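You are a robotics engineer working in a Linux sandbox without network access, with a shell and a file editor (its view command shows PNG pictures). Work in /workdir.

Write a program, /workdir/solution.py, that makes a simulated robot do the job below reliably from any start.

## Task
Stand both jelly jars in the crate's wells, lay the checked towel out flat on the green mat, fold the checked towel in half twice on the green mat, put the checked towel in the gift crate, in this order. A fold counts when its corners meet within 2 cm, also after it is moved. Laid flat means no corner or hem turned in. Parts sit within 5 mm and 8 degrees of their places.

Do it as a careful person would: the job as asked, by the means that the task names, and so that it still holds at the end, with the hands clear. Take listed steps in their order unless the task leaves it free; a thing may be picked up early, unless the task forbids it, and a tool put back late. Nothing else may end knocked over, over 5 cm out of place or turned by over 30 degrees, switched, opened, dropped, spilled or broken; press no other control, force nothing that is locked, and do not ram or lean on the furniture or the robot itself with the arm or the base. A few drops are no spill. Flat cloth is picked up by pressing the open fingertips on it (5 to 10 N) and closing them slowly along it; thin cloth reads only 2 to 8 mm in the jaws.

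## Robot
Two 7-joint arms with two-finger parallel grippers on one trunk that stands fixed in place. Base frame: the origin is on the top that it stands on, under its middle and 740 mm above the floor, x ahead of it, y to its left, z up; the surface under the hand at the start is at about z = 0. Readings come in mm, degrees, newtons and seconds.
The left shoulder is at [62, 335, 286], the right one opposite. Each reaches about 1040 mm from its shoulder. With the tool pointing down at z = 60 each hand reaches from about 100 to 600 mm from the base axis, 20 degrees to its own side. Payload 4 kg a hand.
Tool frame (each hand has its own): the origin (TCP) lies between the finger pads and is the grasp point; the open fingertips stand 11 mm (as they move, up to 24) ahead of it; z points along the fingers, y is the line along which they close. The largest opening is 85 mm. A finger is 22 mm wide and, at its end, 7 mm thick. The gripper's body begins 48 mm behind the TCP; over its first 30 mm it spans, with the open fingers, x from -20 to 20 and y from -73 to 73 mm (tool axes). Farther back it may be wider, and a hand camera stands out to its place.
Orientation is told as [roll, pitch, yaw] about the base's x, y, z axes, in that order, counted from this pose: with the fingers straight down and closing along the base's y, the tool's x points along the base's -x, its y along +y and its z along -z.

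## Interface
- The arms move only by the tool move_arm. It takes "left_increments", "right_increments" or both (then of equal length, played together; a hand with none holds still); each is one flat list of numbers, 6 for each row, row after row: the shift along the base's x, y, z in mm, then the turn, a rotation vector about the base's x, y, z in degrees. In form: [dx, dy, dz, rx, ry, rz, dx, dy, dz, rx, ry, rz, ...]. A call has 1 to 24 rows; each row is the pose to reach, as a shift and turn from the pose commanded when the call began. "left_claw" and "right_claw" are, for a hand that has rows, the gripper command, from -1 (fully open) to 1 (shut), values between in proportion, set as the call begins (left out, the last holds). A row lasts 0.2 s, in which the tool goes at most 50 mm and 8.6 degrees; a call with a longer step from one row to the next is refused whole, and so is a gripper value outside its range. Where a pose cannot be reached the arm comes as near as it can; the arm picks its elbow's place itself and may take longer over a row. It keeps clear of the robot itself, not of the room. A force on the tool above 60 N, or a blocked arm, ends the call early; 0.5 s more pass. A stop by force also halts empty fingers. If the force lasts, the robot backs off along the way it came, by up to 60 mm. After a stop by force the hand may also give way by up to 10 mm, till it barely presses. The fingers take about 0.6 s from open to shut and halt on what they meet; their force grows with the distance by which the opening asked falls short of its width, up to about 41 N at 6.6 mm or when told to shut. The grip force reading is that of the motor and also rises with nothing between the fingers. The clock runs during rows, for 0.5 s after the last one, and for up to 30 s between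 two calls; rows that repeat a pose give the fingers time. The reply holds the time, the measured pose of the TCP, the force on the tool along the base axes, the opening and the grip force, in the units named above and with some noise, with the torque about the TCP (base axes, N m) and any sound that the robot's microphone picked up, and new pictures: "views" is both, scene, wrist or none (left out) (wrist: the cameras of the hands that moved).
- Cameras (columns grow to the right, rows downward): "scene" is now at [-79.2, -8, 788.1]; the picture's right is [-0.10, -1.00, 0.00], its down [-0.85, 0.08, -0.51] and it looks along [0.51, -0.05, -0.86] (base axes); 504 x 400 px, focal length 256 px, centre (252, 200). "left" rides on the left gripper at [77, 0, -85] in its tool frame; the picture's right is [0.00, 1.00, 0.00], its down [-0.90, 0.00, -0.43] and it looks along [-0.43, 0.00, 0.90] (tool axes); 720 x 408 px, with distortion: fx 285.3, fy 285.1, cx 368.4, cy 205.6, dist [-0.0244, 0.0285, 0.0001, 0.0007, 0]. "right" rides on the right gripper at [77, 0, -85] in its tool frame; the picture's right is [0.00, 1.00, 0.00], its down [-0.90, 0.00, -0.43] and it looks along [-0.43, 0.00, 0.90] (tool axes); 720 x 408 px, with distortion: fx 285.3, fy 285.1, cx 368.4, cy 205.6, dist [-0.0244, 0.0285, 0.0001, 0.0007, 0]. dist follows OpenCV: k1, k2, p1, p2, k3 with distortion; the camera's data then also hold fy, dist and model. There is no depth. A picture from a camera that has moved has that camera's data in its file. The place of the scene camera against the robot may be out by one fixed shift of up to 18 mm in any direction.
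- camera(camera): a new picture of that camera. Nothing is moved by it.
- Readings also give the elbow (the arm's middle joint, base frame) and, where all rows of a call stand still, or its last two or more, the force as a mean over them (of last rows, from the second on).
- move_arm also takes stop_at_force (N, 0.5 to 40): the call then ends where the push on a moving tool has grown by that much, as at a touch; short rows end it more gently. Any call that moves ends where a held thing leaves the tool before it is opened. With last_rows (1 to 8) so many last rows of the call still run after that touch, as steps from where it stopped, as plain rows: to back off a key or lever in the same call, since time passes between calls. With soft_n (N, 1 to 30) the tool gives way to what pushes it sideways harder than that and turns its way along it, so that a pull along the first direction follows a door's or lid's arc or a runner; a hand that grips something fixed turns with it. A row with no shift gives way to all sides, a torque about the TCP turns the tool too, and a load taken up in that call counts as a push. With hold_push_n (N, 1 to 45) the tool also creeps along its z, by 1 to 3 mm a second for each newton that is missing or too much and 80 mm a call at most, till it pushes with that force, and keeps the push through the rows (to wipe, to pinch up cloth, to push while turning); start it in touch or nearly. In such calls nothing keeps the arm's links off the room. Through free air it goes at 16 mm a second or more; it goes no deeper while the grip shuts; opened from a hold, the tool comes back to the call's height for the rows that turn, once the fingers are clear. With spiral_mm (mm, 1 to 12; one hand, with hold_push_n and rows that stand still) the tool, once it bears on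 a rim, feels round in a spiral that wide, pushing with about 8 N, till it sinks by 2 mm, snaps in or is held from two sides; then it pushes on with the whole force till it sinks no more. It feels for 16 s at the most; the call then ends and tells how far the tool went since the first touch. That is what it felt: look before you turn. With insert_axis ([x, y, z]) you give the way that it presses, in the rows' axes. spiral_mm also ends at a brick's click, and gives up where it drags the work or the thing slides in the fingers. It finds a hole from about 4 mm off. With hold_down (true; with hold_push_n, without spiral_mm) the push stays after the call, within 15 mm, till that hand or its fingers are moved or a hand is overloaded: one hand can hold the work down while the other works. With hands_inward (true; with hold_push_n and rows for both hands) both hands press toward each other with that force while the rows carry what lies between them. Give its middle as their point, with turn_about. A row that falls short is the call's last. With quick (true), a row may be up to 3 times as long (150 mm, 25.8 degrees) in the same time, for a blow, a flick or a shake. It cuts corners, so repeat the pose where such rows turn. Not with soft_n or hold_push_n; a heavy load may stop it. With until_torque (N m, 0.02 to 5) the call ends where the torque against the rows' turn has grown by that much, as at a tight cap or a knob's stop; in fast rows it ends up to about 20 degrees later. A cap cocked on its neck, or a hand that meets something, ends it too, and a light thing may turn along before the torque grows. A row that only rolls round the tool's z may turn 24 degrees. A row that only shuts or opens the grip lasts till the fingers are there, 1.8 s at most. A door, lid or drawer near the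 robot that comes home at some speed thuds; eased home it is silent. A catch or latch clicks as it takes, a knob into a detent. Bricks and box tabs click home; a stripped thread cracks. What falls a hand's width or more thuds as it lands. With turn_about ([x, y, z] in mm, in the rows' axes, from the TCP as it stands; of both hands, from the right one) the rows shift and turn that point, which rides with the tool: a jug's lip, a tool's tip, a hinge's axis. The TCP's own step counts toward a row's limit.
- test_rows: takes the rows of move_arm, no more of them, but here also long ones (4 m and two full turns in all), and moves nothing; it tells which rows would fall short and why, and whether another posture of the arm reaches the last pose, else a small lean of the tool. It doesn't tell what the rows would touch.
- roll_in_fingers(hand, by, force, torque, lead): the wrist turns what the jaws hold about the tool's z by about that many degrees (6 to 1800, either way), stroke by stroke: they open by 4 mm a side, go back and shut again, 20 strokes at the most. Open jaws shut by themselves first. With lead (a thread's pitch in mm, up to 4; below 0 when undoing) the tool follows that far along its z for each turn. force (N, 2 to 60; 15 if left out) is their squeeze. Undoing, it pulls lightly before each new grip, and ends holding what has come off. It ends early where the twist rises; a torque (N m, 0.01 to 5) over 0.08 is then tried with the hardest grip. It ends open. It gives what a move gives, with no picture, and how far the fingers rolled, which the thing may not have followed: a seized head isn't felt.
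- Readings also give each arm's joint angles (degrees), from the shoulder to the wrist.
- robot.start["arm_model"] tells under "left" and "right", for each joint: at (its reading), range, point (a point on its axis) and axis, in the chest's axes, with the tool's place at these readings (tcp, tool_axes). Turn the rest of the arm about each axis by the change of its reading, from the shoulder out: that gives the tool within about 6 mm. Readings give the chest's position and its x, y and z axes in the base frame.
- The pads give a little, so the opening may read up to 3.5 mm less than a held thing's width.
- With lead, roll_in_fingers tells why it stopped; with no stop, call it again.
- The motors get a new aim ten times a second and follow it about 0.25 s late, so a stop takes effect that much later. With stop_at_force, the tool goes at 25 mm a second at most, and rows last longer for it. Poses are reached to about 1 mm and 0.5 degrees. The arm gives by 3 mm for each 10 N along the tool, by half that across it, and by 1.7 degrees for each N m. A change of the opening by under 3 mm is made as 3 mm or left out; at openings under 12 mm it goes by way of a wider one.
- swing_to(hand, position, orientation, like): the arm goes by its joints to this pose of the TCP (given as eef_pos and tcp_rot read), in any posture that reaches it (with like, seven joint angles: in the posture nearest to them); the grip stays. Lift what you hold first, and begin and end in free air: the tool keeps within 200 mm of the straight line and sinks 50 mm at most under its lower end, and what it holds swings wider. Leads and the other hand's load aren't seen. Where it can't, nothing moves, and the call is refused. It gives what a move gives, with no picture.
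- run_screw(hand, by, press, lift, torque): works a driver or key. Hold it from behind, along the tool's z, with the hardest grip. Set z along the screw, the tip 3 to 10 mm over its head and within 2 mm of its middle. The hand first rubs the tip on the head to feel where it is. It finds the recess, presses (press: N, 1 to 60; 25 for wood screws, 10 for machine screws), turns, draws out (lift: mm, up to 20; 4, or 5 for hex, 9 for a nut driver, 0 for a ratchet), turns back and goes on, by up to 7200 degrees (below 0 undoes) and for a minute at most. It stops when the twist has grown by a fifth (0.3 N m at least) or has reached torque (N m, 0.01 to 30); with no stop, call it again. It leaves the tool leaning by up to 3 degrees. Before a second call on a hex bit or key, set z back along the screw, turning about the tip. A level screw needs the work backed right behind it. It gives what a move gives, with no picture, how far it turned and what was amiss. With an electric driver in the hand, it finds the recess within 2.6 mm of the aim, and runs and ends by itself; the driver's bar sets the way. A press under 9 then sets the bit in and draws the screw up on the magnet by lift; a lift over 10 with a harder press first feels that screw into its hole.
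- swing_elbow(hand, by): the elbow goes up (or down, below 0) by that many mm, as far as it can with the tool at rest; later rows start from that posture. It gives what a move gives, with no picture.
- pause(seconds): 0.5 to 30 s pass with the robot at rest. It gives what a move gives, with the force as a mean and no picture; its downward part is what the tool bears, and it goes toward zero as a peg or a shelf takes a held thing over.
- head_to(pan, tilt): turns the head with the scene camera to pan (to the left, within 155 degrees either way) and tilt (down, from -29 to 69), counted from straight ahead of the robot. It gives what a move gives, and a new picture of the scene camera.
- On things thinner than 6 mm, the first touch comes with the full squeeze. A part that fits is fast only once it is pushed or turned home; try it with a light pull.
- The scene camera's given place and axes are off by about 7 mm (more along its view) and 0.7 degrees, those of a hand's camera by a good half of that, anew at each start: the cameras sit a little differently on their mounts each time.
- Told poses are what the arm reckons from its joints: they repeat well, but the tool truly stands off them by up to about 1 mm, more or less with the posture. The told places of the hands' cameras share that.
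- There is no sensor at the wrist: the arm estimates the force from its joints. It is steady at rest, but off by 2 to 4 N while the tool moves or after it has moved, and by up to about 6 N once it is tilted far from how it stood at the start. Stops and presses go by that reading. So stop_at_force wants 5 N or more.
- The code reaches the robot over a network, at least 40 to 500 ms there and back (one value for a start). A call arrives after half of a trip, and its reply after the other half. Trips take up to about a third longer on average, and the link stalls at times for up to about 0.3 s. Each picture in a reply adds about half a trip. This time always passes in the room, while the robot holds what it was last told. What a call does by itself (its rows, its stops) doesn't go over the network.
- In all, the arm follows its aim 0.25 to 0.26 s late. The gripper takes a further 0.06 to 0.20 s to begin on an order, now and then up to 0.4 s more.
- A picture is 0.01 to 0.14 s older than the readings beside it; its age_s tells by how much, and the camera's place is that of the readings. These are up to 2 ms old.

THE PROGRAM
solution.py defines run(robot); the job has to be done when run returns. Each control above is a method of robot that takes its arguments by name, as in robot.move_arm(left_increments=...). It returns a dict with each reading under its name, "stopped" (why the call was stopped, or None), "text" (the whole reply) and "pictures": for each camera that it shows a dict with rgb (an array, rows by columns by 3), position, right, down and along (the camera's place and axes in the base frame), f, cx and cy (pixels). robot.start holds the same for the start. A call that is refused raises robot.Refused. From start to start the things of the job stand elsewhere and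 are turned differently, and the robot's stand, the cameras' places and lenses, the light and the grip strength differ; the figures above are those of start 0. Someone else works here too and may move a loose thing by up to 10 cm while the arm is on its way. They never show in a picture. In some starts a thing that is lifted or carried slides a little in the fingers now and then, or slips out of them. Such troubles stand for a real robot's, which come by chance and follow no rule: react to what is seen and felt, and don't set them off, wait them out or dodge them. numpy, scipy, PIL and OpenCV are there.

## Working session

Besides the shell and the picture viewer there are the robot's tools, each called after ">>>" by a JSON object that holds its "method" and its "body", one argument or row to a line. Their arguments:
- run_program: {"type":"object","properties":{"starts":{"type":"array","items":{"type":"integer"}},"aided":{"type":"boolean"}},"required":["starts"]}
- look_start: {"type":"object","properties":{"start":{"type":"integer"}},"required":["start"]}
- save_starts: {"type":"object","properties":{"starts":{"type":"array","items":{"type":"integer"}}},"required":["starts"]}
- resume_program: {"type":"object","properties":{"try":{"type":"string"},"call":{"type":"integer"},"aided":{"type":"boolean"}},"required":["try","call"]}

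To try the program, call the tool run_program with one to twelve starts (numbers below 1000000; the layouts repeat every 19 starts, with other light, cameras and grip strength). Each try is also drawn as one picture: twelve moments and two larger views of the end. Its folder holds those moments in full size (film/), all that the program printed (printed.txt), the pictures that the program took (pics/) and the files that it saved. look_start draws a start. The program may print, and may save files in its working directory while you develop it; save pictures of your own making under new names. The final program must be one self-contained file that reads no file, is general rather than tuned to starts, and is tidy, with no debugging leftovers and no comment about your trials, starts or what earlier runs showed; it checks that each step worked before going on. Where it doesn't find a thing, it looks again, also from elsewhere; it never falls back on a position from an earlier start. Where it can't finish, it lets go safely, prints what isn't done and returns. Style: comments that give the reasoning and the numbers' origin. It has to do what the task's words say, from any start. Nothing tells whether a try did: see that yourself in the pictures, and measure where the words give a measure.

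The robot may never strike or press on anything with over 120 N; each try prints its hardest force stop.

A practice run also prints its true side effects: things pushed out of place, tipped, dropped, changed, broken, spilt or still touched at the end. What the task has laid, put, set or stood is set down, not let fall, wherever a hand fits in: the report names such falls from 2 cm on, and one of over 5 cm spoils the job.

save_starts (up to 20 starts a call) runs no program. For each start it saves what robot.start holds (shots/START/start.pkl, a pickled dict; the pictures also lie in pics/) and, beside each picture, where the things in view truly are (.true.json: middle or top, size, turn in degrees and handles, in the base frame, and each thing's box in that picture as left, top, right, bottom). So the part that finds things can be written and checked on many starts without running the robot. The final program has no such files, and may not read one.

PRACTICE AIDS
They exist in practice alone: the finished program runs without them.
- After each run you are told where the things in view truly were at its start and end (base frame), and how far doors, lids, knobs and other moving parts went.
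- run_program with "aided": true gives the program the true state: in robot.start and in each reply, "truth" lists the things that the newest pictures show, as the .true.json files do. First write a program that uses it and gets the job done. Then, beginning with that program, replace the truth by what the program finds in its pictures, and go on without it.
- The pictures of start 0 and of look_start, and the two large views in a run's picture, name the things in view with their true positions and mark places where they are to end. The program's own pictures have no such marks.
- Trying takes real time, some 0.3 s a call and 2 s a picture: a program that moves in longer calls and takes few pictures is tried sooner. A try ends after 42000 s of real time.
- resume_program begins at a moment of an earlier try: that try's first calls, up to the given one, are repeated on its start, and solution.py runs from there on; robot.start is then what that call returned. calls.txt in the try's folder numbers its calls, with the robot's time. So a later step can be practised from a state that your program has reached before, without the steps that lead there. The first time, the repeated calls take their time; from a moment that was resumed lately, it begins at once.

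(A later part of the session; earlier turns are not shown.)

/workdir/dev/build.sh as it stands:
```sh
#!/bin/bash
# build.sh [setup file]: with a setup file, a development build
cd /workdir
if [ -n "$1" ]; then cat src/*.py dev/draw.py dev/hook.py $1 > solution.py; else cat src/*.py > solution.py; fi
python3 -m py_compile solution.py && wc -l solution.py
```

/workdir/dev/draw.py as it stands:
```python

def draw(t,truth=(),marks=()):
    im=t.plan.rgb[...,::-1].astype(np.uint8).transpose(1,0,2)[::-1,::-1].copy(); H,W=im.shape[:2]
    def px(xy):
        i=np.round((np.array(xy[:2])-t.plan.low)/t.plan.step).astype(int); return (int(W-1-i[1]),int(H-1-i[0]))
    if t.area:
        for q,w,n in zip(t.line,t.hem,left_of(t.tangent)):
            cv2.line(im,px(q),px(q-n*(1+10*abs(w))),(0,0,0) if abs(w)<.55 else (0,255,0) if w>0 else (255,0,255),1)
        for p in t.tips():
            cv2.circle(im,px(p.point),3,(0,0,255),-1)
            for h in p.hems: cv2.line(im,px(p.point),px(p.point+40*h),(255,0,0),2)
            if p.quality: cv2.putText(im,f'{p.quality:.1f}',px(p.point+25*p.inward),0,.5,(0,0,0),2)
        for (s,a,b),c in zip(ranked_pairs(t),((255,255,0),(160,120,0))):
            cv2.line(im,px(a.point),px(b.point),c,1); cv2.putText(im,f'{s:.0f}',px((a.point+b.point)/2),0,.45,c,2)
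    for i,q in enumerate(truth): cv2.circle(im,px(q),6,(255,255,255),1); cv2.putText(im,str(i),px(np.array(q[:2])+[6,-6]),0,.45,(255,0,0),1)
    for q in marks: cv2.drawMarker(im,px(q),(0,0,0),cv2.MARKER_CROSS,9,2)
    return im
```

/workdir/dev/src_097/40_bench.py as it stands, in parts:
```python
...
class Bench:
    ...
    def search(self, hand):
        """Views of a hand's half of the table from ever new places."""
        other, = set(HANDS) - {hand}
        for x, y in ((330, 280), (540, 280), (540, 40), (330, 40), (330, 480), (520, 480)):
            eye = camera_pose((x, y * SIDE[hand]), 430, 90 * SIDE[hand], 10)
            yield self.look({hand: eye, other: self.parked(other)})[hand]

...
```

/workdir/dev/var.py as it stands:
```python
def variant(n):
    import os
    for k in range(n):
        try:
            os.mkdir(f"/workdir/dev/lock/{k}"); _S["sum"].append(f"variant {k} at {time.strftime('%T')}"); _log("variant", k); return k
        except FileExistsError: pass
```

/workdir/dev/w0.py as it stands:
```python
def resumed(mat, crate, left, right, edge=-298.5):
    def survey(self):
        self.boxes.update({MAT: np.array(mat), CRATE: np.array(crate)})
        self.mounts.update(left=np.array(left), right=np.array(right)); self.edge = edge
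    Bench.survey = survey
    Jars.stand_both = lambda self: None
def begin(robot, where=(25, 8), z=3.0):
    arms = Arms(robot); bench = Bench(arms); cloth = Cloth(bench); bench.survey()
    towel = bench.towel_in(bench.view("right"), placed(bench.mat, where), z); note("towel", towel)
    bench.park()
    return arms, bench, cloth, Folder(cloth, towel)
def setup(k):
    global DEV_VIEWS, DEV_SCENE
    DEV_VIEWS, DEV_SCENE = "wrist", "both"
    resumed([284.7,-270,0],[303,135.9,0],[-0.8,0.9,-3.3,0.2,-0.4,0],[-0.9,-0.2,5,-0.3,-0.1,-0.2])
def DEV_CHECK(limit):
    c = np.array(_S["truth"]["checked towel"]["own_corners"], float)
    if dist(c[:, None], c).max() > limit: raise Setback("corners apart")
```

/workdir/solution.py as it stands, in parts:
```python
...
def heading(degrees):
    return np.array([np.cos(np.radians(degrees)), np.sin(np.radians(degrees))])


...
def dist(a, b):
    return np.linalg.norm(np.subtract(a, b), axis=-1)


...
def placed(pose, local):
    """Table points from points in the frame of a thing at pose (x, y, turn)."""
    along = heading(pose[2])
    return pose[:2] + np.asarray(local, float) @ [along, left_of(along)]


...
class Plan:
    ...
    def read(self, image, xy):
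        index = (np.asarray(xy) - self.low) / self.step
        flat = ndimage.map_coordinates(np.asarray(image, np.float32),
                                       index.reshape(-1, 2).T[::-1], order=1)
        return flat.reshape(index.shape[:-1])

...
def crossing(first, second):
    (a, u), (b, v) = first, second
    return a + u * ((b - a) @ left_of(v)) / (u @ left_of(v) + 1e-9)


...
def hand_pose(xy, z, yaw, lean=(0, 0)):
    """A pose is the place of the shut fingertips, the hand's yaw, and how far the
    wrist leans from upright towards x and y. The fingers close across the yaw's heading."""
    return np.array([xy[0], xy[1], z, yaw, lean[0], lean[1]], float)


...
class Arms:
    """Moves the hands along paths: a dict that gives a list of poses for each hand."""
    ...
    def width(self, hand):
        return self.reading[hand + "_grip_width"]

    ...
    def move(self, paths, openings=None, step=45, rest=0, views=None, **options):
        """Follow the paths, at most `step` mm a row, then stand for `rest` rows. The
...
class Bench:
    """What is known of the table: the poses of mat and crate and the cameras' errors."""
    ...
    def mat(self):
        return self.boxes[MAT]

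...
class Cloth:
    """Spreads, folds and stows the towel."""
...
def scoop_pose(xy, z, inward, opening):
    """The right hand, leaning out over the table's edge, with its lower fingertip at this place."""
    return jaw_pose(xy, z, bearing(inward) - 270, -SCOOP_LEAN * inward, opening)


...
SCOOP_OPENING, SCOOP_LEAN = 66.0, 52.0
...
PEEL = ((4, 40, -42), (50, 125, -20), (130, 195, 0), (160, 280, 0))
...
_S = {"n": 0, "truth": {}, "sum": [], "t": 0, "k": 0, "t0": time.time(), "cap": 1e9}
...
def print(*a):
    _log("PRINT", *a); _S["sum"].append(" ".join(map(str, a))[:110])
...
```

```bash
cd /workdir; for r in runs/096_start*; do echo "$r: $(tail -1 $r/printed.txt | cut -c1-420)"; done; python3 dev/stows.py 096_start274 096_start276 096_start277 096_start284 | cut -c1-150
```

```text
runs/096_start268: 0.18 | 0.66 | 0.88 | 0.95 | 0.99 | 0.47 | 0.24[14] | 0.20[27] | 0.20[12] | 0.22[10] | 0.22[10] | END 10 | sim 476s wall 2371s
runs/096_start269: 0.20 | 0.51 | 0.57 | 0.69 | 0.86 | 0.86 | 0.97 | 1.01 | 0.47 | 0.25[11] | 0.25[12] | 0.21[18] | 0.21[13] | 0.23[12] | END 12 | sim 625s wall 3495s
runs/096_start273: 0.23 | 0.65 | 0.84 | Trying the towel again: the towel slipped from the fingers | 0.34 | 0.39 | 0.41 | 0.69 | 0.93 | 1.00 | Beginning the towel again: stopped in row 2 (right hand): the held thing left the tool; the commanded pose is  | 0.88 | 0.94 | 1.00 | 0.47 | 0.25[21] | 0.21[15] | 0.23[13] | END 13 | sim 723s wall 4214s
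runs/096_start274: Trying a jar again: stopped in row 6 (left hand): the held thing left the tool; the commanded pose is now the  | Trying a jar again: stopped in row 3 (left hand): the held thing left the tool; the commanded pose is now the  | 0.28 | 0.63 | Trying the towel again: the left hand fell short | Letting go here: the left hand fell short | 0.57 | 0.57 | 0.54 | 0.79 | 0.82 | 0.94 | 0.99 | 0.47 | 0.24[21] | 0.24[13] | 0.19[25
runs/096_start276: 0.21 | 0.52 | 0.47 | 0.45 | 0.47 | 0.61 | 0.51 | 0.88 | 0.90 | 0.99 | 0.47 | 0.24[25] | 0.25[17] | 0.20[24] | 0.20[18] | 0.23[24] | 0.24[20] | END 20 | sim 676s wall 4125s
runs/096_start277: 0.23 | 0.48 | 0.82 | 0.86 | 0.87 | 0.97 | Trying the towel again: stopped in row 2 (right hand): the held thing left the tool; the commanded pose is now | 1.00 | 0.47 | 0.25[6] | 0.20[20] | 0.20[7] | 0.23[19] | END 19 | Beginning the towel again: the square is out of shape | 0.39 | Trying the towel again: the towel slipped from the fingers | 0.28 | 0.56 | Trying the towel again: the towel slipped from the fingers | 0
runs/096_start278: Trying a jar again: stopped in row 3 (left hand): the held thing left the tool; the commanded pose is now the  | Not done: a jar is not in its well | sim 127s wall 315s
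runs/096_start279: Trying a jar again: stopped in row 3 (left hand): the held thing left the tool; the commanded pose is now the  | Not done: a jar is not in its well | sim 110s wall 270s
runs/096_start280: 0.21 | 0.61 | 0.90 | 0.97 | Trying the towel again: stopped in row 2 (right hand): the held thing left the tool; the commanded pose is now | 1.00 | 0.46 | 0.24[13] | 0.20[21] | 0.20[18] | 0.20[13] | 0.23[22] | 0.23[10] | END 10 | sim 516s wall 2489s
runs/096_start281: 0.22 | 0.45 | 0.77 | 0.98 | 1.01 | 0.47 | 0.25[13] | 0.20[40] | 0.20[17] | 0.20[14] | 0.23[25] | 0.23[15] | END 15 | sim 486s wall 2422s
runs/096_start283: 0.23 | 0.36 | 0.63 | 0.88 | 0.99 | 0.46 | 0.25[7] | 0.20[16] | 0.20[9] | 0.21[9] | 0.23[12] | END 12 | sim 474s wall 2389s
runs/096_start284: 0.18 | 0.57 | 0.87 | 0.81 | 0.92 | Trying the towel again: stopped in row 12 (left hand): the held thing left the tool; the commanded pose is now | 0.33 | 0.55 | 0.84 | 0.98 | 0.89 | 0.95 | 0.90 | 0.98 | 0.96 | 1.00 | 0.47 | 0.25[16] | 0.25[11] | 0.18[14] | Beginning the towel again: the square is out of shape | 0.19[14] | KeyError: 'wall cap' | sim 846s wall 5313s
096_start274
  look                                   [442,-206,3] [[5,-6,1],[6,-1,5],[5,-14,15]] max21 top21
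  230 stroke   [402,-237,9] w0.0         [442,-206,3] [[5,-6,1],[9,-2,1],[2,-3,14]] max15 top18
  look                                   [442,-206,3] [[5,-6,1],[9,-2,1],[2,-5,12]] max13 top19
    NOTE apart 5.033961108063771
  241 nip      [379,-396,10] w4.3        [442,-205,3] [[5,-5,1],[8,-1,1],[3,-16,11]] max20 top35
    NOTE nipped 4.3
  242 draw_to_ [376,-618,11] w3.5        [441,-415,3] [[5,-6,1],[-1,-1,2],[-1,-28,9]] max29 top35
  243 draw_to_  w85.0                    [441,-415,3] [[5,-6,1],[-1,-1,2],[-1,-28,9]] max29 top35
  244 draw_to_ [376,-641,8] w2.3         [440,-445,3] [[5,-2,1],[-1,2,2],[0,-23,8]] max26 top29
  245 draw_to_ [377,-655,12] w36.3       [440,-447,3] [[5,-2,1],[-1,2,2],[0,-22,8]] max25 top23
  look                                   [440,-447,3] [[5,-2,1],[-1,2,2],[0,-22,8]] max25 top23
  253 stroke   [396,-480,8] w0.0         [440,-447,3] [[5,-2,1],[-1,3,2],[0,-20,9]] max24 top21
  look                                   [440,-447,3] [[5,-2,1],[-1,2,2],[1,-21,8]] max24 top21
  260 stroke   [395,-482,8] w0.0         [440,-447,3] [[5,-2,1],[-2,5,10],[-1,-12,10]] max17 top14
  look                                   [440,-447,3] [[5,-2,1],[-2,5,2],[-1,-13,8]] max19 top15
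  267 stroke   [396,-483,7] w0.0         [441,-446,3] [[4,-2,1],[-2,6,3],[-2,-7,10]] max15 top14
  look                                   [441,-446,3] [[4,-2,1],[-2,6,2],[-2,-8,9]] max16 top14
    NOTE apart 11.573471763653934
  277 scoop    [374,-596,-14] w66.3      [441,-446,3] [[4,-2,1],[-2,6,2],[-2,-11,8]] max18 top16
  278 scoop    [373,-596,26] w66.3       [441,-446,3] [[4,-2,1],[-2,6,2],[-2,-11,8]] max18 top35
  283 scoop    [374,-620,6] w8.2         [441,-446,3] [[4,-3,1],[-2,1,3],[-1,-20,7]] max21 top27
  284 stow     [374,-460,278] w7.4       [428,-459,95] [[11,-2,11],[5,15,4],[2,22,26]] max34 top306
  286 stow     [98,85,214] w5.5          [82,148,34] [[5,8,13],[-15,-2,5],[-19,-1,30]] max36 top237
  287 stow     [291,85,69] w5.5          [174,159,6] [[11,6,1],[-1,-10,4],[20,-8,8]] max23 top91
  288 stow     [344,85,23] w5.5          [174,154,6] [[11,7,1],[0,-10,4],[22,-7,8]] max24 top47
  290 stow     [352,85,140] w29.6        [174,154,6] [[11,7,1],[0,-10,4],[22,-7,8]] max24 top46
  look                                   [174,154,6] [[11,7,1],[0,-10,4],[22,-7,8]] max24 top46
    PRINT Beginning the towel again: the square is out of shape
096_start276
  look                                   [443,-203,3] [[2,-5,1],[1,-4,13],[1,-16,19]] max25 top28
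  223 stroke   [399,-238,8] w0.0         [443,-203,3] [[2,-5,1],[2,4,4],[2,-3,17]] max17 top20
  look                                   [443,-203,3] [[2,-5,1],[2,3,5],[2,-4,16]] max17 top19
    NOTE apart 9.768282204843088
  233 nip      [377,-395,7] w8.0         [443,-203,3] [[2,-5,1],[2,2,7],[1,-7,17]] max18 top35
    NOTE nipped 8.0
  234 draw_to_ [376,-619,11] w4.8        [439,-421,3] [[3,-4,1],[-2,1,6],[-1,-18,15]] max23 top34
  235 draw_to_  w85.3                    [439,-421,3] [[3,-5,1],[-2,1,6],[-1,-18,15]] max23 top34
  236 draw_to_ [376,-629,11] w4.8        [440,-432,3] [[2,-5,1],[-2,0,7],[-2,-19,15]] max24 top34
  237 draw_to_ [376,-645,11] w35.9       [440,-438,3] [[3,-5,1],[-2,0,7],[-1,-19,14]] max24 top17
  look                                   [440,-438,3] [[3,-5,1],[-2,0,7],[-1,-19,14]] max24 top17
  245 stroke   [393,-473,8] w0.0         [440,-438,3] [[3,-5,1],[-1,0,6],[-2,-8,15]] max17 top18
  look                                   [440,-438,3] [[3,-5,1],[-2,0,7],[-2,-9,16]] max18 top19
    NOTE apart 7.3396147131823675
  255 scoop    [373,-596,-14] w66.4      [440,-438,3] [[3,-5,1],[-1,-1,7],[-2,-11,16]] max20 top19
  256 scoop    [373,-596,26] w66.4       [440,-438,3] [[3,-5,1],[-1,-1,7],[-2,-10,16]] max19 top36
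  261 scoop    [372,-622,5] w9.2         [441,-443,3] [[3,-7,2],[-1,-5,7],[-2,-15,16]] max22 top26
  262 stow     [372,-459,278] w6.1       [442,-479,100] [[1,4,10],[-13,34,5],[-13,38,11]] max42 top306
  264 stow     [97,87,215] w5.7          [90,162,38] [[-3,-2,10],[-30,-18,8],[-33,-17,16]] max40 top239
  265 stow     [290,85,70] w5.7          [174,163,6] [[6,3,1],[-6,-16,9],[-1,-18,14]] max26 top93
  266 stow     [343,85,22] w5.7          [176,161,6] [[6,2,1],[-4,-16,7],[2,-18,14]] max24 top49
  268 stow     [351,85,140] w29.6        [176,161,6] [[6,2,1],[-4,-16,7],[1,-18,14]] max24 top35
  look                                   [176,161,6] [[6,2,1],[-4,-16,7],[1,-18,14]] max24 top35
  272 stroke   [207,115,11] w0.0         [179,173,6] [[6,2,1],[-5,-14,6],[1,-9,9]] max20 top34
  look                                   [179,173,6] [[6,2,1],[-4,-14,7],[1,-10,11]] max20 top34
    NOTE apart 14.184487320199985
096_start277
  look                                   [395,-159,3] [[4,1,2],[5,0,3],[1,-2,5]] max6 top19
    NOTE apart 4.971755559677925
  189 nip      [330,-347,6] w6.4         [395,-161,3] [[4,2,2],[5,0,3],[1,-4,5]] max7 top40
    NOTE nipped 6.4
  190 draw_to_ [326,-570,10] w4.5        [396,-378,3] [[4,1,2],[2,-1,3],[-5,-18,5]] max21 top36
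  191 draw_to_  w84.8                    [396,-378,3] [[4,1,2],[2,-1,3],[-5,-18,5]] max21 top36
  192 draw_to_ [329,-577,12] w4.5        [395,-385,3] [[4,2,2],[2,0,3],[-4,-17,5]] max21 top38
  193 draw_to_ [327,-592,12] w36.5       [396,-388,3] [[3,1,2],[2,0,3],[-4,-18,5]] max20 top23
  look                                   [396,-388,3] [[3,1,2],[2,0,3],[-4,-18,5]] max20 top23
  200 stroke   [352,-421,8] w0.0         [396,-388,3] [[3,1,2],[2,0,3],[1,-5,5]] max7 top14
  look                                   [396,-388,3] [[4,1,2],[2,-1,3],[1,-5,5]] max7 top13
    NOTE apart 5.1798150477950315
  210 scoop    [326,-546,-14] w66.4      [396,-388,3] [[4,1,2],[2,-1,3],[1,-5,5]] max7 top13
  211 scoop    [328,-547,26] w66.4       [396,-388,3] [[3,1,2],[2,-1,3],[1,-5,5]] max7 top33
  216 scoop    [326,-572,4] w12.5        [396,-388,3] [[4,1,2],[2,-1,3],[0,-7,5]] max9 top24
  217 stow     [326,-409,280] w9.1       [375,-430,89] [[10,24,-4],[7,36,-3],[5,38,17]] max42 top312
  219 stow     [48,135,213] w9.1         [69,181,20] [[-21,7,-5],[-25,3,-4],[-30,-1,17]] max34 top241
  220 stow     [240,137,71] w8.8         [101,198,6] [[-9,-5,1],[-10,-10,2],[8,-3,3]] max19 top96
  221 stow     [294,135,21] w9.1         [116,197,6] [[-9,-5,0],[-9,-10,2],[9,-1,3]] max20 top50
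  223 stow     [302,136,141] w30.1       [127,195,6] [[-9,-6,1],[-9,-11,2],[8,-2,3]] max19 top41
  look                                   [127,195,6] [[-9,-6,1],[-9,-11,2],[8,-2,3]] max19 top41
    PRINT Beginning the towel again: the square is out of shape
096_start284
  look                                   [437,-103,3] [[8,-7,0],[10,-3,2],[10,-11,7]] max16 top21
  317 stroke   [401,-135,8] w0.0         [437,-103,3] [[7,-4,0],[7,4,1],[6,0,10]] max12 top18
  look                                   [437,-103,3] [[7,-4,0],[7,3,1],[6,-1,9]] max11 top18
    NOTE apart 8.865742228231783
  328 nip      [376,-294,8] w7.8         [437,-104,3] [[7,-4,0],[7,2,2],[6,-2,9]] max11 top35
    NOTE nipped 7.8
  329 draw_to_ [374,-520,11] w6.3        [432,-324,3] [[7,-4,0],[6,-1,3],[3,-10,9]] max14 top34
  330 draw_to_  w85.1                    [432,-324,3] [[7,-5,0],[6,-1,3],[3,-10,9]] max14 top34
  331 draw_to_ [375,-525,12] w5.9        [431,-330,3] [[7,-4,0],[6,0,3],[3,-10,9]] max14 top33
  332 draw_to_ [376,-541,11] w35.9       [432,-357,3] [[7,-4,0],[6,-1,3],[3,-10,10]] max14 top15
  look                                   [432,-357,3] [[7,-4,0],[6,-1,3],[3,-10,10]] max14 top15
    PRINT Beginning the towel again: the square is out of shape
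  look                                   [432,-357,3] [[7,-4,0],[6,-1,3],[3,-10,10]] max14 top15
```

```bash
cd /workdir; for r in runs/096_start* runs/087_start* runs/086_start*; do awk -v r=$r '/stow/{s=1} s&&/^NOTE (top|quad|scooped|apart)/{print r, $0} s&&/^TOWEL/{print r, $NF} /^PRINT/{s=0}' $r/log.txt | sed 's/runs.//; s/NOTE //; s/\[\[.*\]\] sides/sides/' | cut -c1-130; done | grep -v "^08" | head -70; grep -h "NOTE scooped\|NOTE lag" runs/096_start*/log.txt | tr '\n' ';' | sed 's/NOTE //g; s/\(\.[0-9]\)[0-9]*/\1/g'
```

```text
096_start268 scooped 7.2
096_start268 10
096_start268 quad sides [205.9 145.8 206.8 132.3] lacking [ 6.9 10.4  7.3  4.8] area 0.913
096_start268 top [193.1 253.3] outer [193.2 246.5] short 0 off [ 2.  -8.8]
096_start268 10
096_start268 quad sides [205.5 145.1 208.6 138. ] lacking [ 6.9 10.3  7.5  7.5] area 0.922
096_start268 top [192.3 244.6] outer [192.2 243.6] short 0.044750911058168384 off [ 2.8 -0.1]
096_start268 apart 3.0360746319259473
096_start269 scooped 4.4
096_start269 12
096_start269 quad sides [211.5 142.3 220.9 142.2] lacking [6.1 9.7 7.3 6.8] area 0.972
096_start269 top [166.  249.6] outer [162.7 249.2] short 0.7598251156818492 off [-1.2 -2.3]
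096_start269 apart 3.2615508248835323
096_start273 scooped 6.5
096_start273 13
096_start273 quad sides [216.5 138.6 210.6 139.9] lacking [12.8  2.7  9.5  3.7] area 0.964
096_start273 top [170.6 205.9] outer [168.  203.2] short 0 off [-0.6 -4.6]
096_start273 apart 4.666187214098776
096_start274 scooped 8.2
096_start274 24
096_start274 quad sides [185.  133.2 209.6 161.3] lacking [11.2  6.8 10.7 12.7] area 0.905
096_start276 scooped 9.2
096_start276 24
096_start276 quad sides [195.5 142.6 214.7 158.1] lacking [11.7  3.7  8.6 12.7] area 0.965
096_start276 top [175.5 142.2] outer [173.3 161.9] short 0 off [-0.2 17.7]
096_start276 20
096_start276 quad sides [198.1 144.8 215.4 157.2] lacking [ 7.1  3.   8.6 11.9] area 0.977
096_start276 top [178.4 162.3] outer [175.3 174.1] short 1.13310862792965 off [-3.  -2.3]
096_start276 apart 14.184487320199985
096_start277 scooped 12.5
096_start277 19
096_start277 quad sides [210.4 132.5 215.1 154.4] lacking [ 3.8 31.8  2.3 15.1] area 0.938
096_start280 scooped 11.2
096_start280 22
096_start280 quad sides [196.5 143.1 215.2 150. ] lacking [ 3.  18.5 10.8  8.4] area 0.951
096_start280 top [135.6 193.3] outer [117.9 192.8] short 0 off [-15.4  -2.3]
096_start280 10
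096_start280 quad sides [196.8 147.3 218.8 148.1] lacking [ 4.5  4.4 14.8  9.4] area 0.967
096_start280 top [120.2 187.7] outer [115.5 187.7] short 8.848574503706052 off [-0.   3.3]
096_start280 apart 5.705835090159787
096_start281 scooped 10.1
096_start281 25
096_start281 quad sides [194.6 144.9 213.7 149.9] lacking [ 3.1  2.8  4.  12. ] area 0.952
096_start281 top [197.8 248.9] outer [178.3 248. ] short 0 off [-17.3  -2.9]
096_start281 15
096_start281 quad sides [193.8 145.9 211.3 150.5] lacking [ 2.1  3.5  3.5 10.5] area 0.946
096_start281 top [178.3 242.3] outer [169.1 242.1] short 9.749173584198358 off [2.2 3.8]
096_start281 apart 12.077694224342709
096_start283 scooped 4.8
096_start283 12
096_start283 quad sides [215.3 147.7 209.5 146.8] lacking [ 3.6  8.3 11.1 18.4] area 0.971
096_start283 top [171.1 262.3] outer [174.1 260.8] short 2.9794905776581118 off [ 4.8 -3.6]
096_start283 apart 5.991983563721958
scooped 2.9;lag 14.9 length 218.2;scooped 7.2;scooped 2.8;lag 7.5 length 220.1;scooped 4.4;scooped 2.8;lag 7.5 length 221.4;scooped 6.5;scooped 2.7;lag 19.1 length 218.7;scooped 8.2;scooped 2.7;lag 8.6 length 220.0;scooped 9.2;scooped 2.9;lag 6.2 length 219.4;scooped 12.5;scooped 3.2;lag 13.7 length 216.3;scooped 11.2;scooped 3.1;lag 25.2 length 221.3;scooped 10.1;scooped 3.2;lag 11.4 length 218.7;scooped 4.8;scooped 3.3;lag 5.0 length 221.3;
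```

```bash
cd /workdir; for k in 280 281; do grep -n "survey \[\|felt edge" runs/096_start$k/log.txt | cut -c1-330; grep -n -B9 -A3 "stow.scoop" runs/096_start$k/log.txt | head -24 | cut -c1-170; done; python3 dev/stows.py 096_start280 096_start281 | cut -c1-130 | grep -A8 -B3 "scoop.*-1[0-9]\]"; tail -60 runs/096_start280/calls.txt | head -30 | cut -c1-100
```

```text
6:NOTE survey [np.float64(190.0), np.float64(85.0)] [ 234.  -271.2    0.2] [251.5 134.7   0.1] {'left': array([-2.4, -0.3,  5.5, -0.1, -0.2, -0.1]), 'right': array([ 0.7,  0.6,  4.6,  0.1, -0.1, -0. ])} -298.49367781718655
128:NOTE felt edge -298.49367781718655 0.31812635877610684
227-168 park.swing t 429.9 {'hand': 'right', 'position': [420.0, -431.1662928949734, 283.0], 'orientation': [0.0, 0.0, -89.99999999999999], 'like': [-45, 25, -50, 90, 22,
228-TOWEL 168 area 0.20 open 0.25 top 13.0 own [[382, -385, 7], [386, -397, 11], [387, -387, 3], [391, -389, 4]] d03 10 d12 13 d01 13 d23 5 dmax 13
229-NOTE quad [[253.0, -570.0], [397.0, -569.0], [387.0, -385.0], [239.0, -394.0]] sides [144.5 184.6 148.5 177. ] lacking [1.4 2.8 3.6 5.8] area 0.919
230-NOTE top [ 385.7 -395.5] outer [ 386.8 -384.9] short 7.685609890390044 off [1.2 5.5]
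231-NOTE apart 10.655862873180528
232-169 look.try_move t 434.1 {'left_claw': -1.0, 'right_claw': -1.0}  l:[349.2 194.7 298.3 179.7 -12.2  -0. ] F[-0.8, 0.7, -0.9] w85.2  q[ 10  -6 -18   4 -30] r:[ 419.1 
233-170 park.swing t 439.1 {'hand': 'left', 'position': [420.0, 148.83370710502658, 283.0], 'orientation': [0.0, 0.0, 89.99999999999999], 'like': [-10, 25, -45, 90, 18, 7
234-171 stow.stow t 442.1   l:[381.2 475.2 299.6  90.1  -0.1   0.1] F[1.5, 1.0, -1.8] w85.2  q[-52   8 -32   4 109]
235-172 test every row is in reach
236:173 stow.scoop t 448.1 {'right_claw': -0.55}  r:[ 325.4 -589.9   32.4 -179.6    0.3  -52.4] F[1.3, -0.6, 0.4] w66.5  q[-80  70 -35   4  50]
237:174 stow.scoop t 450.6   r:[ 324.3 -546.5  -13.2 -179.6    0.4  -51.7] F[1.0, -1.1, -0.5] w66.5  q[-79  71 -34   4  50]
238-       open 0.24 top 13.0 own [[383, -385, 6], [386, -398, 11], [387, -387, 3], [391, -389, 4]] d03 9 d12 14 d01 14 d23 5 dmax 14
239:175 stow.scoop t 452.9   r:[ 325.4 -546.8   26.3 -180.2   -0.2  -52.1] F[2.2, -0.3, -0.2] w66.5  q[-80  67 -35   2  49]
240-       open 0.25 top 31.0 own [[383, -385, 6], [386, -398, 11], [387, -387, 3], [391, -389, 4]] d03 9 d12 14 d01 14 d23 5 dmax 14
241:176 stow.scoop t 454.0 {'right_claw': -0.24}  r:[ 324.5 -552.3   21.5 -179.7    0.3  -52.1] F[1.1, 1.6, 0.4] w53.2  q[-80  68 -35   3  50]
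242:177 stow.scoop t 455.1 {'right_claw': 0.07}  r:[ 324.9 -557.9   18.9 -179.7    0.2  -52.1] F[2.0, 1.4, 0.1] w39.3  q[-79  69 -34   3  50]
243:178 stow.scoop t 456.2 {'right_claw': 0.38}  r:[ 325.7 -563.1   14.1 -180.    -0.   -51.8] F[1.7, -0.1, -1.3] w26.4  q[-79  69 -34   3  50]
244:179 stow.scoop t 457.2 {'right_claw': 0.69}  r:[ 324.7 -567.7    9.2 -180.    -0.   -51.8] F[1.1, -0.2, 0.8] w14.8  q[-79  70 -34   3  50]
245:180 stow.scoop t 458.7 {'right_claw': 1.0}  r:[ 326.1 -571.1    6.7 -179.8   -0.   -52.8] F[1.5, 2.4, 7.2] w11.2  q[-79  71 -34   4  50]
246-       open 0.25 top 28.0 own [[377, -391, 7], [381, -406, 12], [383, -391, 3], [385, -394, 5]] d03 9 d12 18 d01 16 d23 4 dmax 18
247-NOTE scooped 11.2
248-181 stow.stow t 463.2   r:[ 323.9 -409.4  278.1 -179.9    0.2    0.4] F[-0.4, -0.7, -0.2] w7.1  q[-63  -3 -43  -1  20]
6:NOTE survey [np.float64(137.0), np.float64(116.0)] [ 284.9 -221.2    0.1] [302.3 185.1   0.2] {'left': array([ 5.4, -0.4,  0.3,  0.3,  0.1,  0. ]), 'right': array([-1.3, -1.9,  3.3,  0.3, -0.3,  0. ])} -299.37286489116383
121:NOTE felt edge -299.37286489116383 1.5411784504735835
218-160 park.swing t 401.2 {'hand': 'right', 'position': [420.0, -381.2007511638523, 283.0], 'orientation': [0.0, 0.0, -89.99999999999999], 'like': [-45, 25, -50, 90, 22,
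219-TOWEL 160 area 0.20 open 0.26 top 12.0 own [[453, -343, 3], [456, -347, 5], [449, -345, 7], [452, -354, 12]] d03 14 d12 8 d01 5 d23 11 dmax 14
220-NOTE quad [[309.0, -519.0], [458.0, -519.0], [454.0, -345.0], [305.0, -343.0]] sides [149.  174.2 149.1 176.3] lacking [1.  2.6 2.7 6.8] area 0.907
221-NOTE top [ 452.8 -353.4] outer [ 453.9 -344.8] short 6.13210174973158 off [0.  4.5]
222-NOTE apart 8.725473389175695
223-161 look.try_move t 405.3 {'left_claw': -1.0, 'right_claw': -1.0}  l:[400.3 244.3 298.2 180.1 -12.1   0.1] F[0.5, 0.3, 0.5] w85.2  q[  8  -2  -8   3 -18] r:[ 420.1 -3
224-162 park.swing t 409.9 {'hand': 'left', 'position': [420.0, 198.79924883614768, 283.0], 'orientation': [0.0, 0.0, 89.99999999999999], 'like': [-10, 25, -45, 90, 18, 7
225-163 stow.stow t 412.7   l:[431.3 525.5 299.7  89.9   0.    0.3] F[0.9, 0.5, 0.7] w85.2  q[-55  19 -38  11 106]
226-164 test every row is in reach
227:165 stow.scoop t 418.3 {'right_claw': -0.55}  r:[ 383.5 -539.7   31.7 -179.8    0.2  -52. ] F[-1.2, 1.9, -0.2] w66.5  q[-74  69 -37   0  45]
228:166 stow.scoop t 420.7   r:[ 383.6 -496.1  -13.6 -179.9    0.1  -51.8] F[0.8, 1.2, -0.5] w66.5  q[-72  71 -35   1  45]
229-       open 0.25 top 14.0 own [[453, -343, 3], [456, -347, 5], [449, -345, 7], [452, -356, 11]] d03 15 d12 8 d01 5 d23 12 dmax 15
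230:167 stow.scoop t 422.9   r:[ 383.  -495.5   26.5 -179.9    0.   -52.2] F[-0.6, 0.5, -1.4] w66.5  q[-73  67 -37   0  44]
231-       open 0.25 top 34.0 own [[453, -343, 3], [456, -347, 5], [449, -345, 7], [452, -356, 11]] d03 15 d12 8 d01 5 d23 12 dmax 15
232:168 stow.scoop t 423.9 {'right_claw': -0.24}  r:[ 383.5 -502.8   21.9 -179.9    0.1  -51.9] F[-0.8, 0.6, -1.6] w53.3  q[-73  68 -36   0  44]
233:169 stow.scoop t 424.9 {'right_claw': 0.07}  r:[ 383.6 -508.    19.1 -179.9    0.1  -51.9] F[-0.6, 1.6, -0.7] w39.1  q[-74  69 -37   1  44]
234:170 stow.scoop t 425.8 {'right_claw': 0.38}  r:[ 383.5 -512.5   13.6 -179.9    0.   -52.4] F[-0.2, 0.9, -0.9] w26.4  q[-74  70 -37   1  44]
235:171 stow.scoop t 426.8 {'right_claw': 0.69}  r:[ 384.  -517.9    9.9 -179.9    0.1  -51.9] F[0.2, 1.0, -0.8] w14.9  q[-73  70 -37   1  44]
236:172 stow.scoop t 428.2 {'right_claw': 1.0}  r:[ 382.9 -520.5    4.8 -179.7    0.3  -52.3] F[0.7, 1.8, 4.0] w10.1  q[-73  71 -37   1  45]
237-       open 0.24 top 27.0 own [[451, -345, 3], [454, -350, 5], [447, -348, 7], [451, -365, 11]] d03 22 d12 8 d01 6 d23 18 dmax 22
238-NOTE scooped 10.1
239-173 stow.stow t 432.4   r:[ 383.3 -359.1  279.1 -180.1   -0.1    0.4] F[-0.7, -0.6, -1.2] w9.1  q[-42   5 -40   4   0]
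  164 stroke   [344,-422,8] w0.0         [387,-387,3] [[4,-1,2],[-5,3,5],[-1,-9,11]] max14 top14
  look                                   [387,-387,3] [[4,-2,1],[-5,2,4],[-1,-10,8]] max13 top13
    NOTE apart 10.655862873180528
  174 scoop    [324,-546,-13] w66.5      [387,-387,3] [[4,-2,1],[-4,2,3],[-1,-11,8]] max14 top13
  175 scoop    [325,-547,26] w66.5       [387,-387,3] [[4,-2,1],[-4,2,3],[-1,-11,8]] max14 top31
  180 scoop    [326,-571,7] w11.2        [383,-391,3] [[2,-3,2],[-6,0,4],[-2,-15,9]] max18 top28
  181 stow     [324,-409,278] w7.1       [363,-429,90] [[-1,5,6],[-5,32,3],[-1,47,21]] max51 top307
  183 stow     [47,134,213] w7.1         [55,179,26] [[-7,0,7],[-31,-1,6],[-44,7,28]] max53 top239
  184 stow     [240,135,70] w6.8         [117,185,6] [[1,-1,2],[1,4,3],[18,11,9]] max23 top94
  185 stow     [293,135,23] w7.1         [120,184,6] [[1,-1,2],[1,3,3],[18,10,9]] max22 top49
  187 stow     [300,135,140] w29.9       [120,184,6] [[1,-2,2],[1,3,3],[18,10,9]] max22 top30
  look                                   [120,184,6] [[1,-2,2],[1,3,3],[18,10,9]] max22 top30
--
  156 stroke   [408,-378,8] w0.0         [453,-343,3] [[3,-4,3],[-4,-2,5],[-1,-9,10]] max13 top13
  look                                   [453,-343,3] [[3,-4,2],[-4,-2,4],[-1,-11,9]] max14 top12
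    NOTE apart 8.725473389175695
  166 scoop    [384,-496,-14] w66.5      [453,-343,3] [[3,-4,2],[-4,-2,4],[-1,-13,8]] max15 top14
  167 scoop    [383,-496,26] w66.5       [453,-343,3] [[3,-4,2],[-4,-2,4],[-1,-13,8]] max15 top34
  172 scoop    [383,-520,5] w10.1        [451,-345,3] [[3,-5,2],[-4,-3,4],[0,-20,8]] max22 top27
  173 stow     [383,-359,279] w9.1       [439,-377,98] [[-1,25,5],[-7,25,4],[-3,37,23]] max44 top308
  175 stow     [97,184,214] w9.6         [103,237,29] [[-22,2,10],[-23,-5,9],[-33,1,31]] max45 top240
  176 stow     [291,185,70] w9.6         [184,247,6] [[7,6,2],[3,-2,4],[23,1,8]] max24 top95
  177 stow     [344,186,21] w9.6         [176,246,6] [[8,5,2],[3,-3,4],[23,3,8]] max25 top48
  179 stow     [351,186,140] w30.5       [176,245,6] [[7,6,2],[3,-2,4],[23,4,8]] max25 top28
  look                                   [176,245,6] [[7,6,2],[3,-2,4],[23,4,8]] max25 top28
139 364.4 s swing_to
140 364.7 s test_rows
141 369.1 s move_arm
142 370.4 s move_arm
143 372.2 s move_arm
144 374.1 s move_arm
145 375.1 s move_arm
146 376.6 s move_arm
147 380.6 s move_arm
148 384.3 s move_arm
149 385.8 s move_arm
150 387.1 s move_arm
151 391.1 s move_arm
152 391.2 s test_rows
153 394.3 s move_arm
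154 398.0 s swing_to
155 403.1 s move_arm
156 404.6 s move_arm
157 405.8 s move_arm
158 407.2 s move_arm
159 407.3 s test_rows
160 410.6 s move_arm
161 413.9 s swing_to
162 419.2 s move_arm
163 420.7 s move_arm
164 421.9 s move_arm
165 423.3 s move_arm
166 423.4 s test_rows
167 426.7 s move_arm
168 429.9 s swing_to
```

```bash
cd /workdir; rm -rf dev/lock/*; cat > dev/w11.py <<'E'
def setup(k):
    resumed([284.9, -221.2, 0.1], [302.3, 185.1, 0.2], [5.4, -0.4, 0.3, 0.3, 0.1, 0], [-1.3, -1.9, 3.3, 0.3, -0.3, 0], -297.83)
WAYS = [((40, -26), (2.5, -36), (14.5, -6), (12, 8), (2.5, 4)),
        ((40, -26), (2.5, -36), (2.5, -22), (22, 0), (20, 16), (2.5, 4)),
        ((40, -30), (2.5, -46), (2.5, -22), (14.5, 0), (12, 10), (2.5, 4)),
        ((40, -26), (2.5, -36), (2.5, 4), (26, 10), (22, 22), (2.5, 6)),
        ((40, -26), (2.5, -36), (2.5, 4))]
def _run(robot):
    arms = Arms(robot); bench = Bench(arms); cloth = Cloth(bench); bench.survey()
    k = variant(len(WAYS)); along = heading(bench.mat[2] + 90)
    rim = crossing(((383.5, -500), along), (placed(bench.mat, (0, bench.edge)), heading(bench.mat[2])))
    way = [scoop_pose(rim - out * along, z, along, SCOOP_OPENING) for out, z in WAYS[k]]
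    arms.move({"right": way[:2]}, step=12, rest=1, views="wrist")
    arms.move({"right": way[2:-1]}, step=6, views="wrist")
    arms.move({"right": way[-1:]}, step=6, rest=1, views="wrist")
    out, z = WAYS[k][-1]
    for opening in np.linspace(SCOOP_OPENING, 0, 6)[1:]:
        arms.move({"right": [scoop_pose(rim - out * along, z, along, opening)]}, {"right": opening}, rest=1 + 2 * (opening == 0), views="wrist" if opening == 0 else None)
    def rel():
        c = np.array(_S["truth"]["checked towel"]["own_corners"], int); return f"{(c[1:] - c[0]).tolist()} max {dist(c[:, None], c).max():.0f}"
    _S["sum"].append(f"w {arms.width('right')} {rel()}")
    arms.move({"right": [hand_pose(rim + on * along, z, way[0][3], lean * along) for on, z, lean in PEEL]}, step=20, views="wrist")
    _S["sum"].append(f"hang w {arms.width('right')} {rel()}")
E
dev/build.sh "dev/var.py dev/w0.py dev/w11.py"; python3 - <<'E'
import re
s=open('/workdir/solution.py').read()
print([m.start() for m in re.finditer('^def which',s,re.M)], [m.start() for m in re.finditer('^def resumed',s,re.M)])
E
```

```text
2076 solution.py
[104271] [104810, 105318]
```

>>> {"method": "resume_program", "body": {
  "try": "096_start281",
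  "call": 165,
  "aided": true
}}

```text
start 281: the program ran to its end; ended at 434 s after 9 calls; force stops 0; side effects: gift towel is still touched; picture: runs/098_start281/film.png
truly, at the start (base frame, mm): cactus jelly jar middle [379.0, 381.0, 41.0], turned -154.0 degrees; cactus jelly jar middle [271.0, 374.0, 41.0], turned -66.0 degrees; checked towel middle [562.0, -203.0, 24.0], its own corners [[684.0, -287.0, 26.0], [595.0, -287.0, 11.0], [426.0, -150.0, 3.0], [649.0, -240.0, 39.0]], 21% lying open; green mat top [285.0, -220.0, 2.0], turned 90.0 degrees; gift crate top [269.0, 185.0, 5.0], turned 90.0 degrees; gift crate middle [303.0, 185.0, 20.0], turned 90.0 degrees
truly, at the end (base frame, mm): cactus jelly jar middle [441.0, 118.0, 46.0], turned -167.0 degrees; cactus jelly jar middle [440.0, 252.0, 46.0], turned -76.0 degrees; checked towel middle [387.0, -365.0, 183.0], its own corners [[446.0, -398.0, 73.0], [442.0, -358.0, 49.0], [441.0, -357.0, 86.0], [444.0, -339.0, 117.0]], 7% lying open; green mat top [285.0, -220.0, 2.0], turned 90.0 degrees; gift crate top [269.0, 185.0, 5.0], turned 90.0 degrees; press lid middle [347.0, 565.0, 21.0], turned 90.0 degrees; press lever middle [190.0, 530.0, 25.0], turned 180.0 degrees; press base middle [310.0, 780.0, 14.0], turned 90.0 degrees
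variant 0 at 11:18:10 | w 8.9 [[3, -3, 2], [-4, -2, 4], [-1, -21, 9]] max 23 | hang w 3.1 [[-2, 39, -24], [-2, 43, 13], [1, 59, 45]] max 74 | sim 434s wall 185s
```

```bash
cd /workdir; ls -d runs/09[89]* runs/1* 2>/dev/null; ls dev/lock; cut -c1-200 runs/098_start281/log.txt; ls runs/098_start281
```

```text
runs/098_start281
0
variant 0
1 <module> t 420.7   r:[ 383.4 -496.1  -13.3 -179.9    0.1  -51.8] F[0.4, 0.5, -0.6] w66.5  q[-72  71 -35   1  45]
       open 0.25 top 14.0 own [[453, -343, 3], [456, -347, 5], [449, -345, 7], [452, -356, 11]] d03 15 d12 8 d01 5 d23 12 dmax 15
2 <module> t 423.1   r:[ 383.6 -506.1   30.4 -179.9    0.   -52.2] F[-0.3, 0.4, -1.7] w66.5  q[-73  67 -37   0  44]
       open 0.26 top 34.0 own [[453, -343, 3], [456, -347, 5], [449, -345, 7], [452, -356, 11]] d03 15 d12 8 d01 5 d23 12 dmax 15
3 <module> t 424.3   r:[ 383.5 -497.    26.4 -179.9    0.   -52.1] F[-1.4, -2.8, -0.8] w66.7  q[-73  68 -37   0  44]
       open 0.25 top 36.0 own [[453, -343, 3], [456, -347, 5], [449, -345, 7], [452, -356, 11]] d03 15 d12 8 d01 5 d23 12 dmax 15
4 <module> t 425.4 {'right_claw': -0.24}  r:[ 383.  -503.1   22.7 -179.9    0.   -51.6] F[0.2, -3.6, 0.2] w53.3  q[-73  68 -37   0  44]
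5 <module> t 426.3 {'right_claw': 0.07}  r:[ 383.8 -507.4   19.4 -180.1    0.4  -52. ] F[-0.7, -1.1, 2.0] w39.6  q[-73  69 -37   0  44]
6 <module> t 427.3 {'right_claw': 0.38}  r:[ 383.2 -511.7   13.1 -179.6   -0.1  -52.4] F[0.6, 2.6, 1.7] w24.7  q[-73  70 -37   0  45]
7 <module> t 428.8 {'right_claw': 0.69}  r:[ 383.8 -518.1    9.2 -180.     0.2  -52. ] F[1.1, 2.9, 2.5] w13.2  q[-73  70 -36   1  45]
8 <module> t 430.1 {'right_claw': 1.0}  r:[ 383.9 -521.5    7.1 -179.9    0.1  -52.2] F[2.0, 1.2, 8.2] w8.9  q[-73  71 -36   1  45]
       open 0.25 top 27.0 own [[453, -343, 3], [456, -346, 5], [449, -345, 7], [452, -364, 12]] d03 23 d12 7 d01 5 d23 20 dmax 23
9 <module> t 434.4   r:[ 382.3 -357.4  276.9 -180.     0.1    0.3] F[0.6, 0.7, -1.7] w3.1  q[-42   5 -41   4   0]
       open 0.07 top 300.0 own [[443, -398, 73], [441, -359, 49], [441, -355, 86], [444, -339, 118]] d03 74 d12 37 d01 46 d23 36 dmax 74
calls.txt
film
film.png
log.txt
p001_<module>_right.json
p001_<module>_right.png
p002_<module>_right.json
p002_<module>_right.png
p003_<module>_right.json
p003_<module>_right.png
p008_<module>_right.json
p008_<module>_right.png
p009_<module>_right.json
p009_<module>_right.png
pics
printed.txt
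solution.py
```

```bash
cd /workdir; python3 - <<'E'
import cv2,glob,numpy as np
fs=sorted(glob.glob('runs/098_start281/p00[1238]*.png'))+sorted(glob.glob('runs/096_start281/p1[67][67 2]_scoop*.png'))+sorted(glob.glob('runs/096_start283/p*_scoop*.png'))[-3:]
ims=[]
for f in fs:
    im=cv2.resize(cv2.imread(f)[130:330,230:500],None,fx=1.45,fy=1.45); cv2.putText(im,f[5:22],(2,14),0,.5,(0,255,255)); ims.append(im)
while len(ims)%4: ims.append(ims[0]*0)
cv2.imwrite('/tmp/m.png',np.vstack([np.hstack(ims[i:i+4]) for i in range(0,len(ims),4)]))
E
```

```text
(no output)
```

View /tmp/m.png

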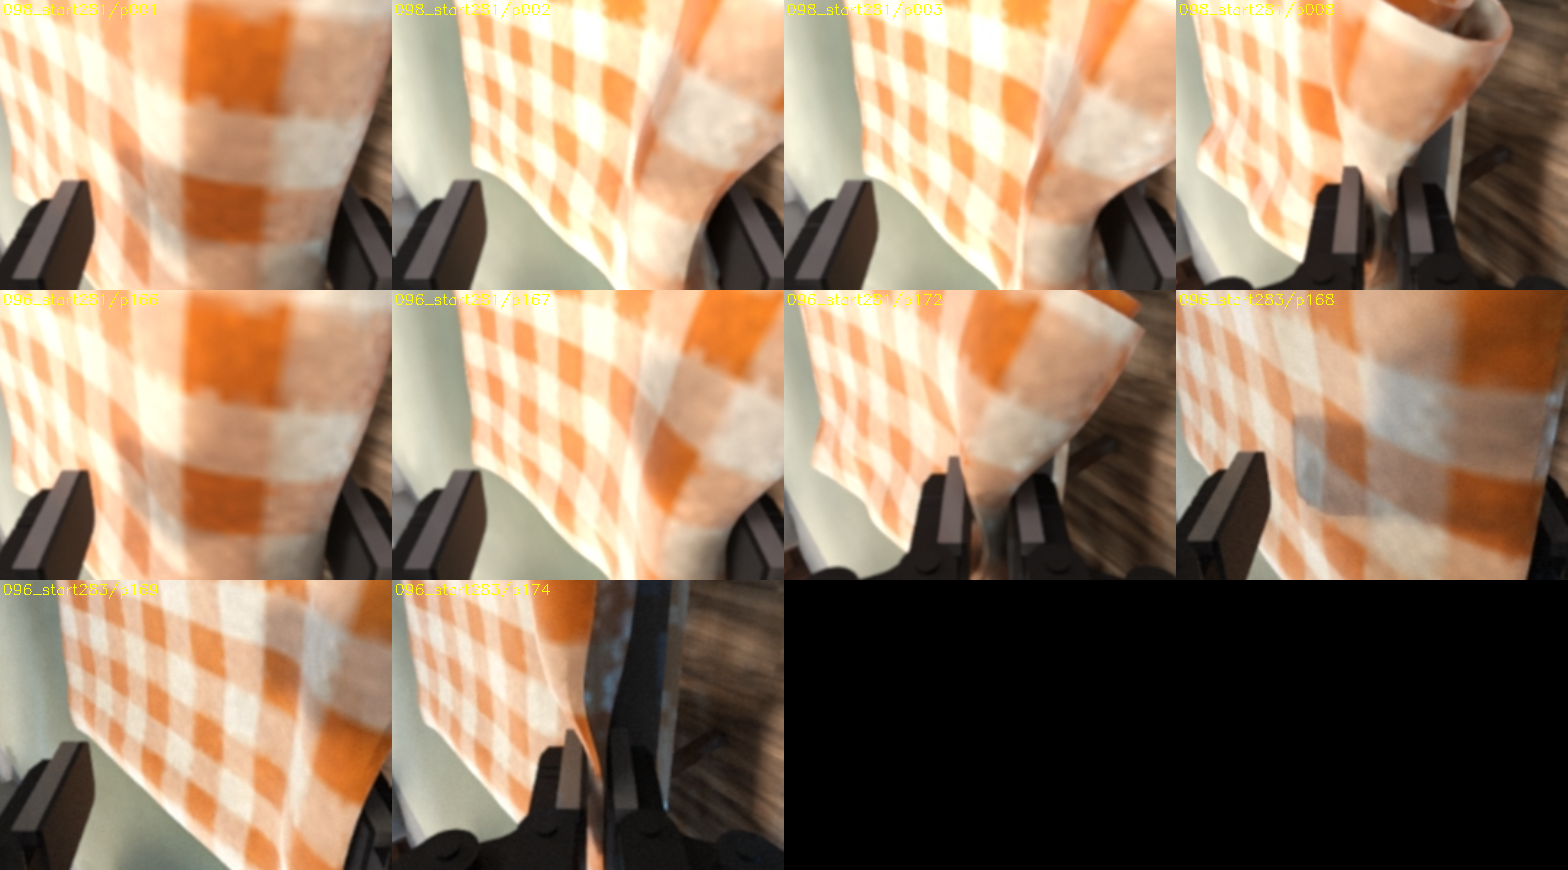

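```bash
cd /workdir; python3 - <<'E'
import re,glob,numpy as np
for f in sorted(glob.glob('runs/096_start*/log.txt')+glob.glob('runs/09[0-5]_start*/log.txt')):
    L=open(f).read().split('\n')
    i=[k for k,l in enumerate(L) if l.startswith('NOTE lag')]
    if not i: continue
    i=i[0]; s=re.search(r'survey \[.*?\] \[(.*?)\]',open(f).read()); e=re.search(r'felt edge (\S+) (\S+)',open(f).read())
    if not s: continue
    edge=float(s[1].split()[1])+float(e[1])+float(e[2]); out=[L[i][5:30]]
    for l in L[i-2:]:
        o=re.search(r'own (.*?\]\])',l)
        if o: y=np.array(eval(o[1]))[:,1]-edge; out.append(f"{y.max():.0f}/{y.min():.0f}")
        if 'scooped' in l: out.append(l[5:]); break
        if 'PRINT' in l: break
    print(f[5:18],*out)
E
```

```text
096_start268/ lag 14.98610904763157 len 201/175 185/158 183/157 183/157 184/175 183/172 183/171 184/171 176/163 scooped 7.2
096_start269/ lag 7.514445665040072 len 199/182 188/171 188/170 188/170 188/180 188/179 188/180 188/180 186/178 scooped 4.4
096_start273/ lag 7.501272823196765 len 197/192 189/184 185/179 185/179 185/179 185/179 184/175 scooped 6.5
096_start274/ lag 19.104556033755358 le 204/176 176/151 174/150 174/150 175/152 174/151 177/160 177/159 179/166 179/165 179/162 179/162 174/153 scooped 8.2
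096_start276/ lag 8.68134366390963 leng 199/180 187/168 181/162 181/162 181/173 181/172 181/170 181/171 176/161 scooped 9.2
096_start277/ lag 6.264119316836472 len 192/173 186/167 182/163 182/163 182/176 182/176 182/176 182/176 182/174 scooped 12.5
096_start280/ lag 13.764786316884726 le 198/179 185/166 182/163 182/163 184/167 183/166 185/173 184/172 184/171 184/171 178/163 scooped 11.2
096_start281/ lag 25.222067556113135 le 212/174 184/146 176/137 176/137 176/163 176/161 176/167 176/165 176/163 176/163 174/154 scooped 10.1
096_start283/ lag 11.484890935633425 le 196/180 185/169 182/166 182/166 184/174 183/174 186/178 186/177 186/177 186/177 184/176 scooped 4.8
096_start284/ lag 5.020773485562768 len 194/184 188/178 161/151 161/151
```

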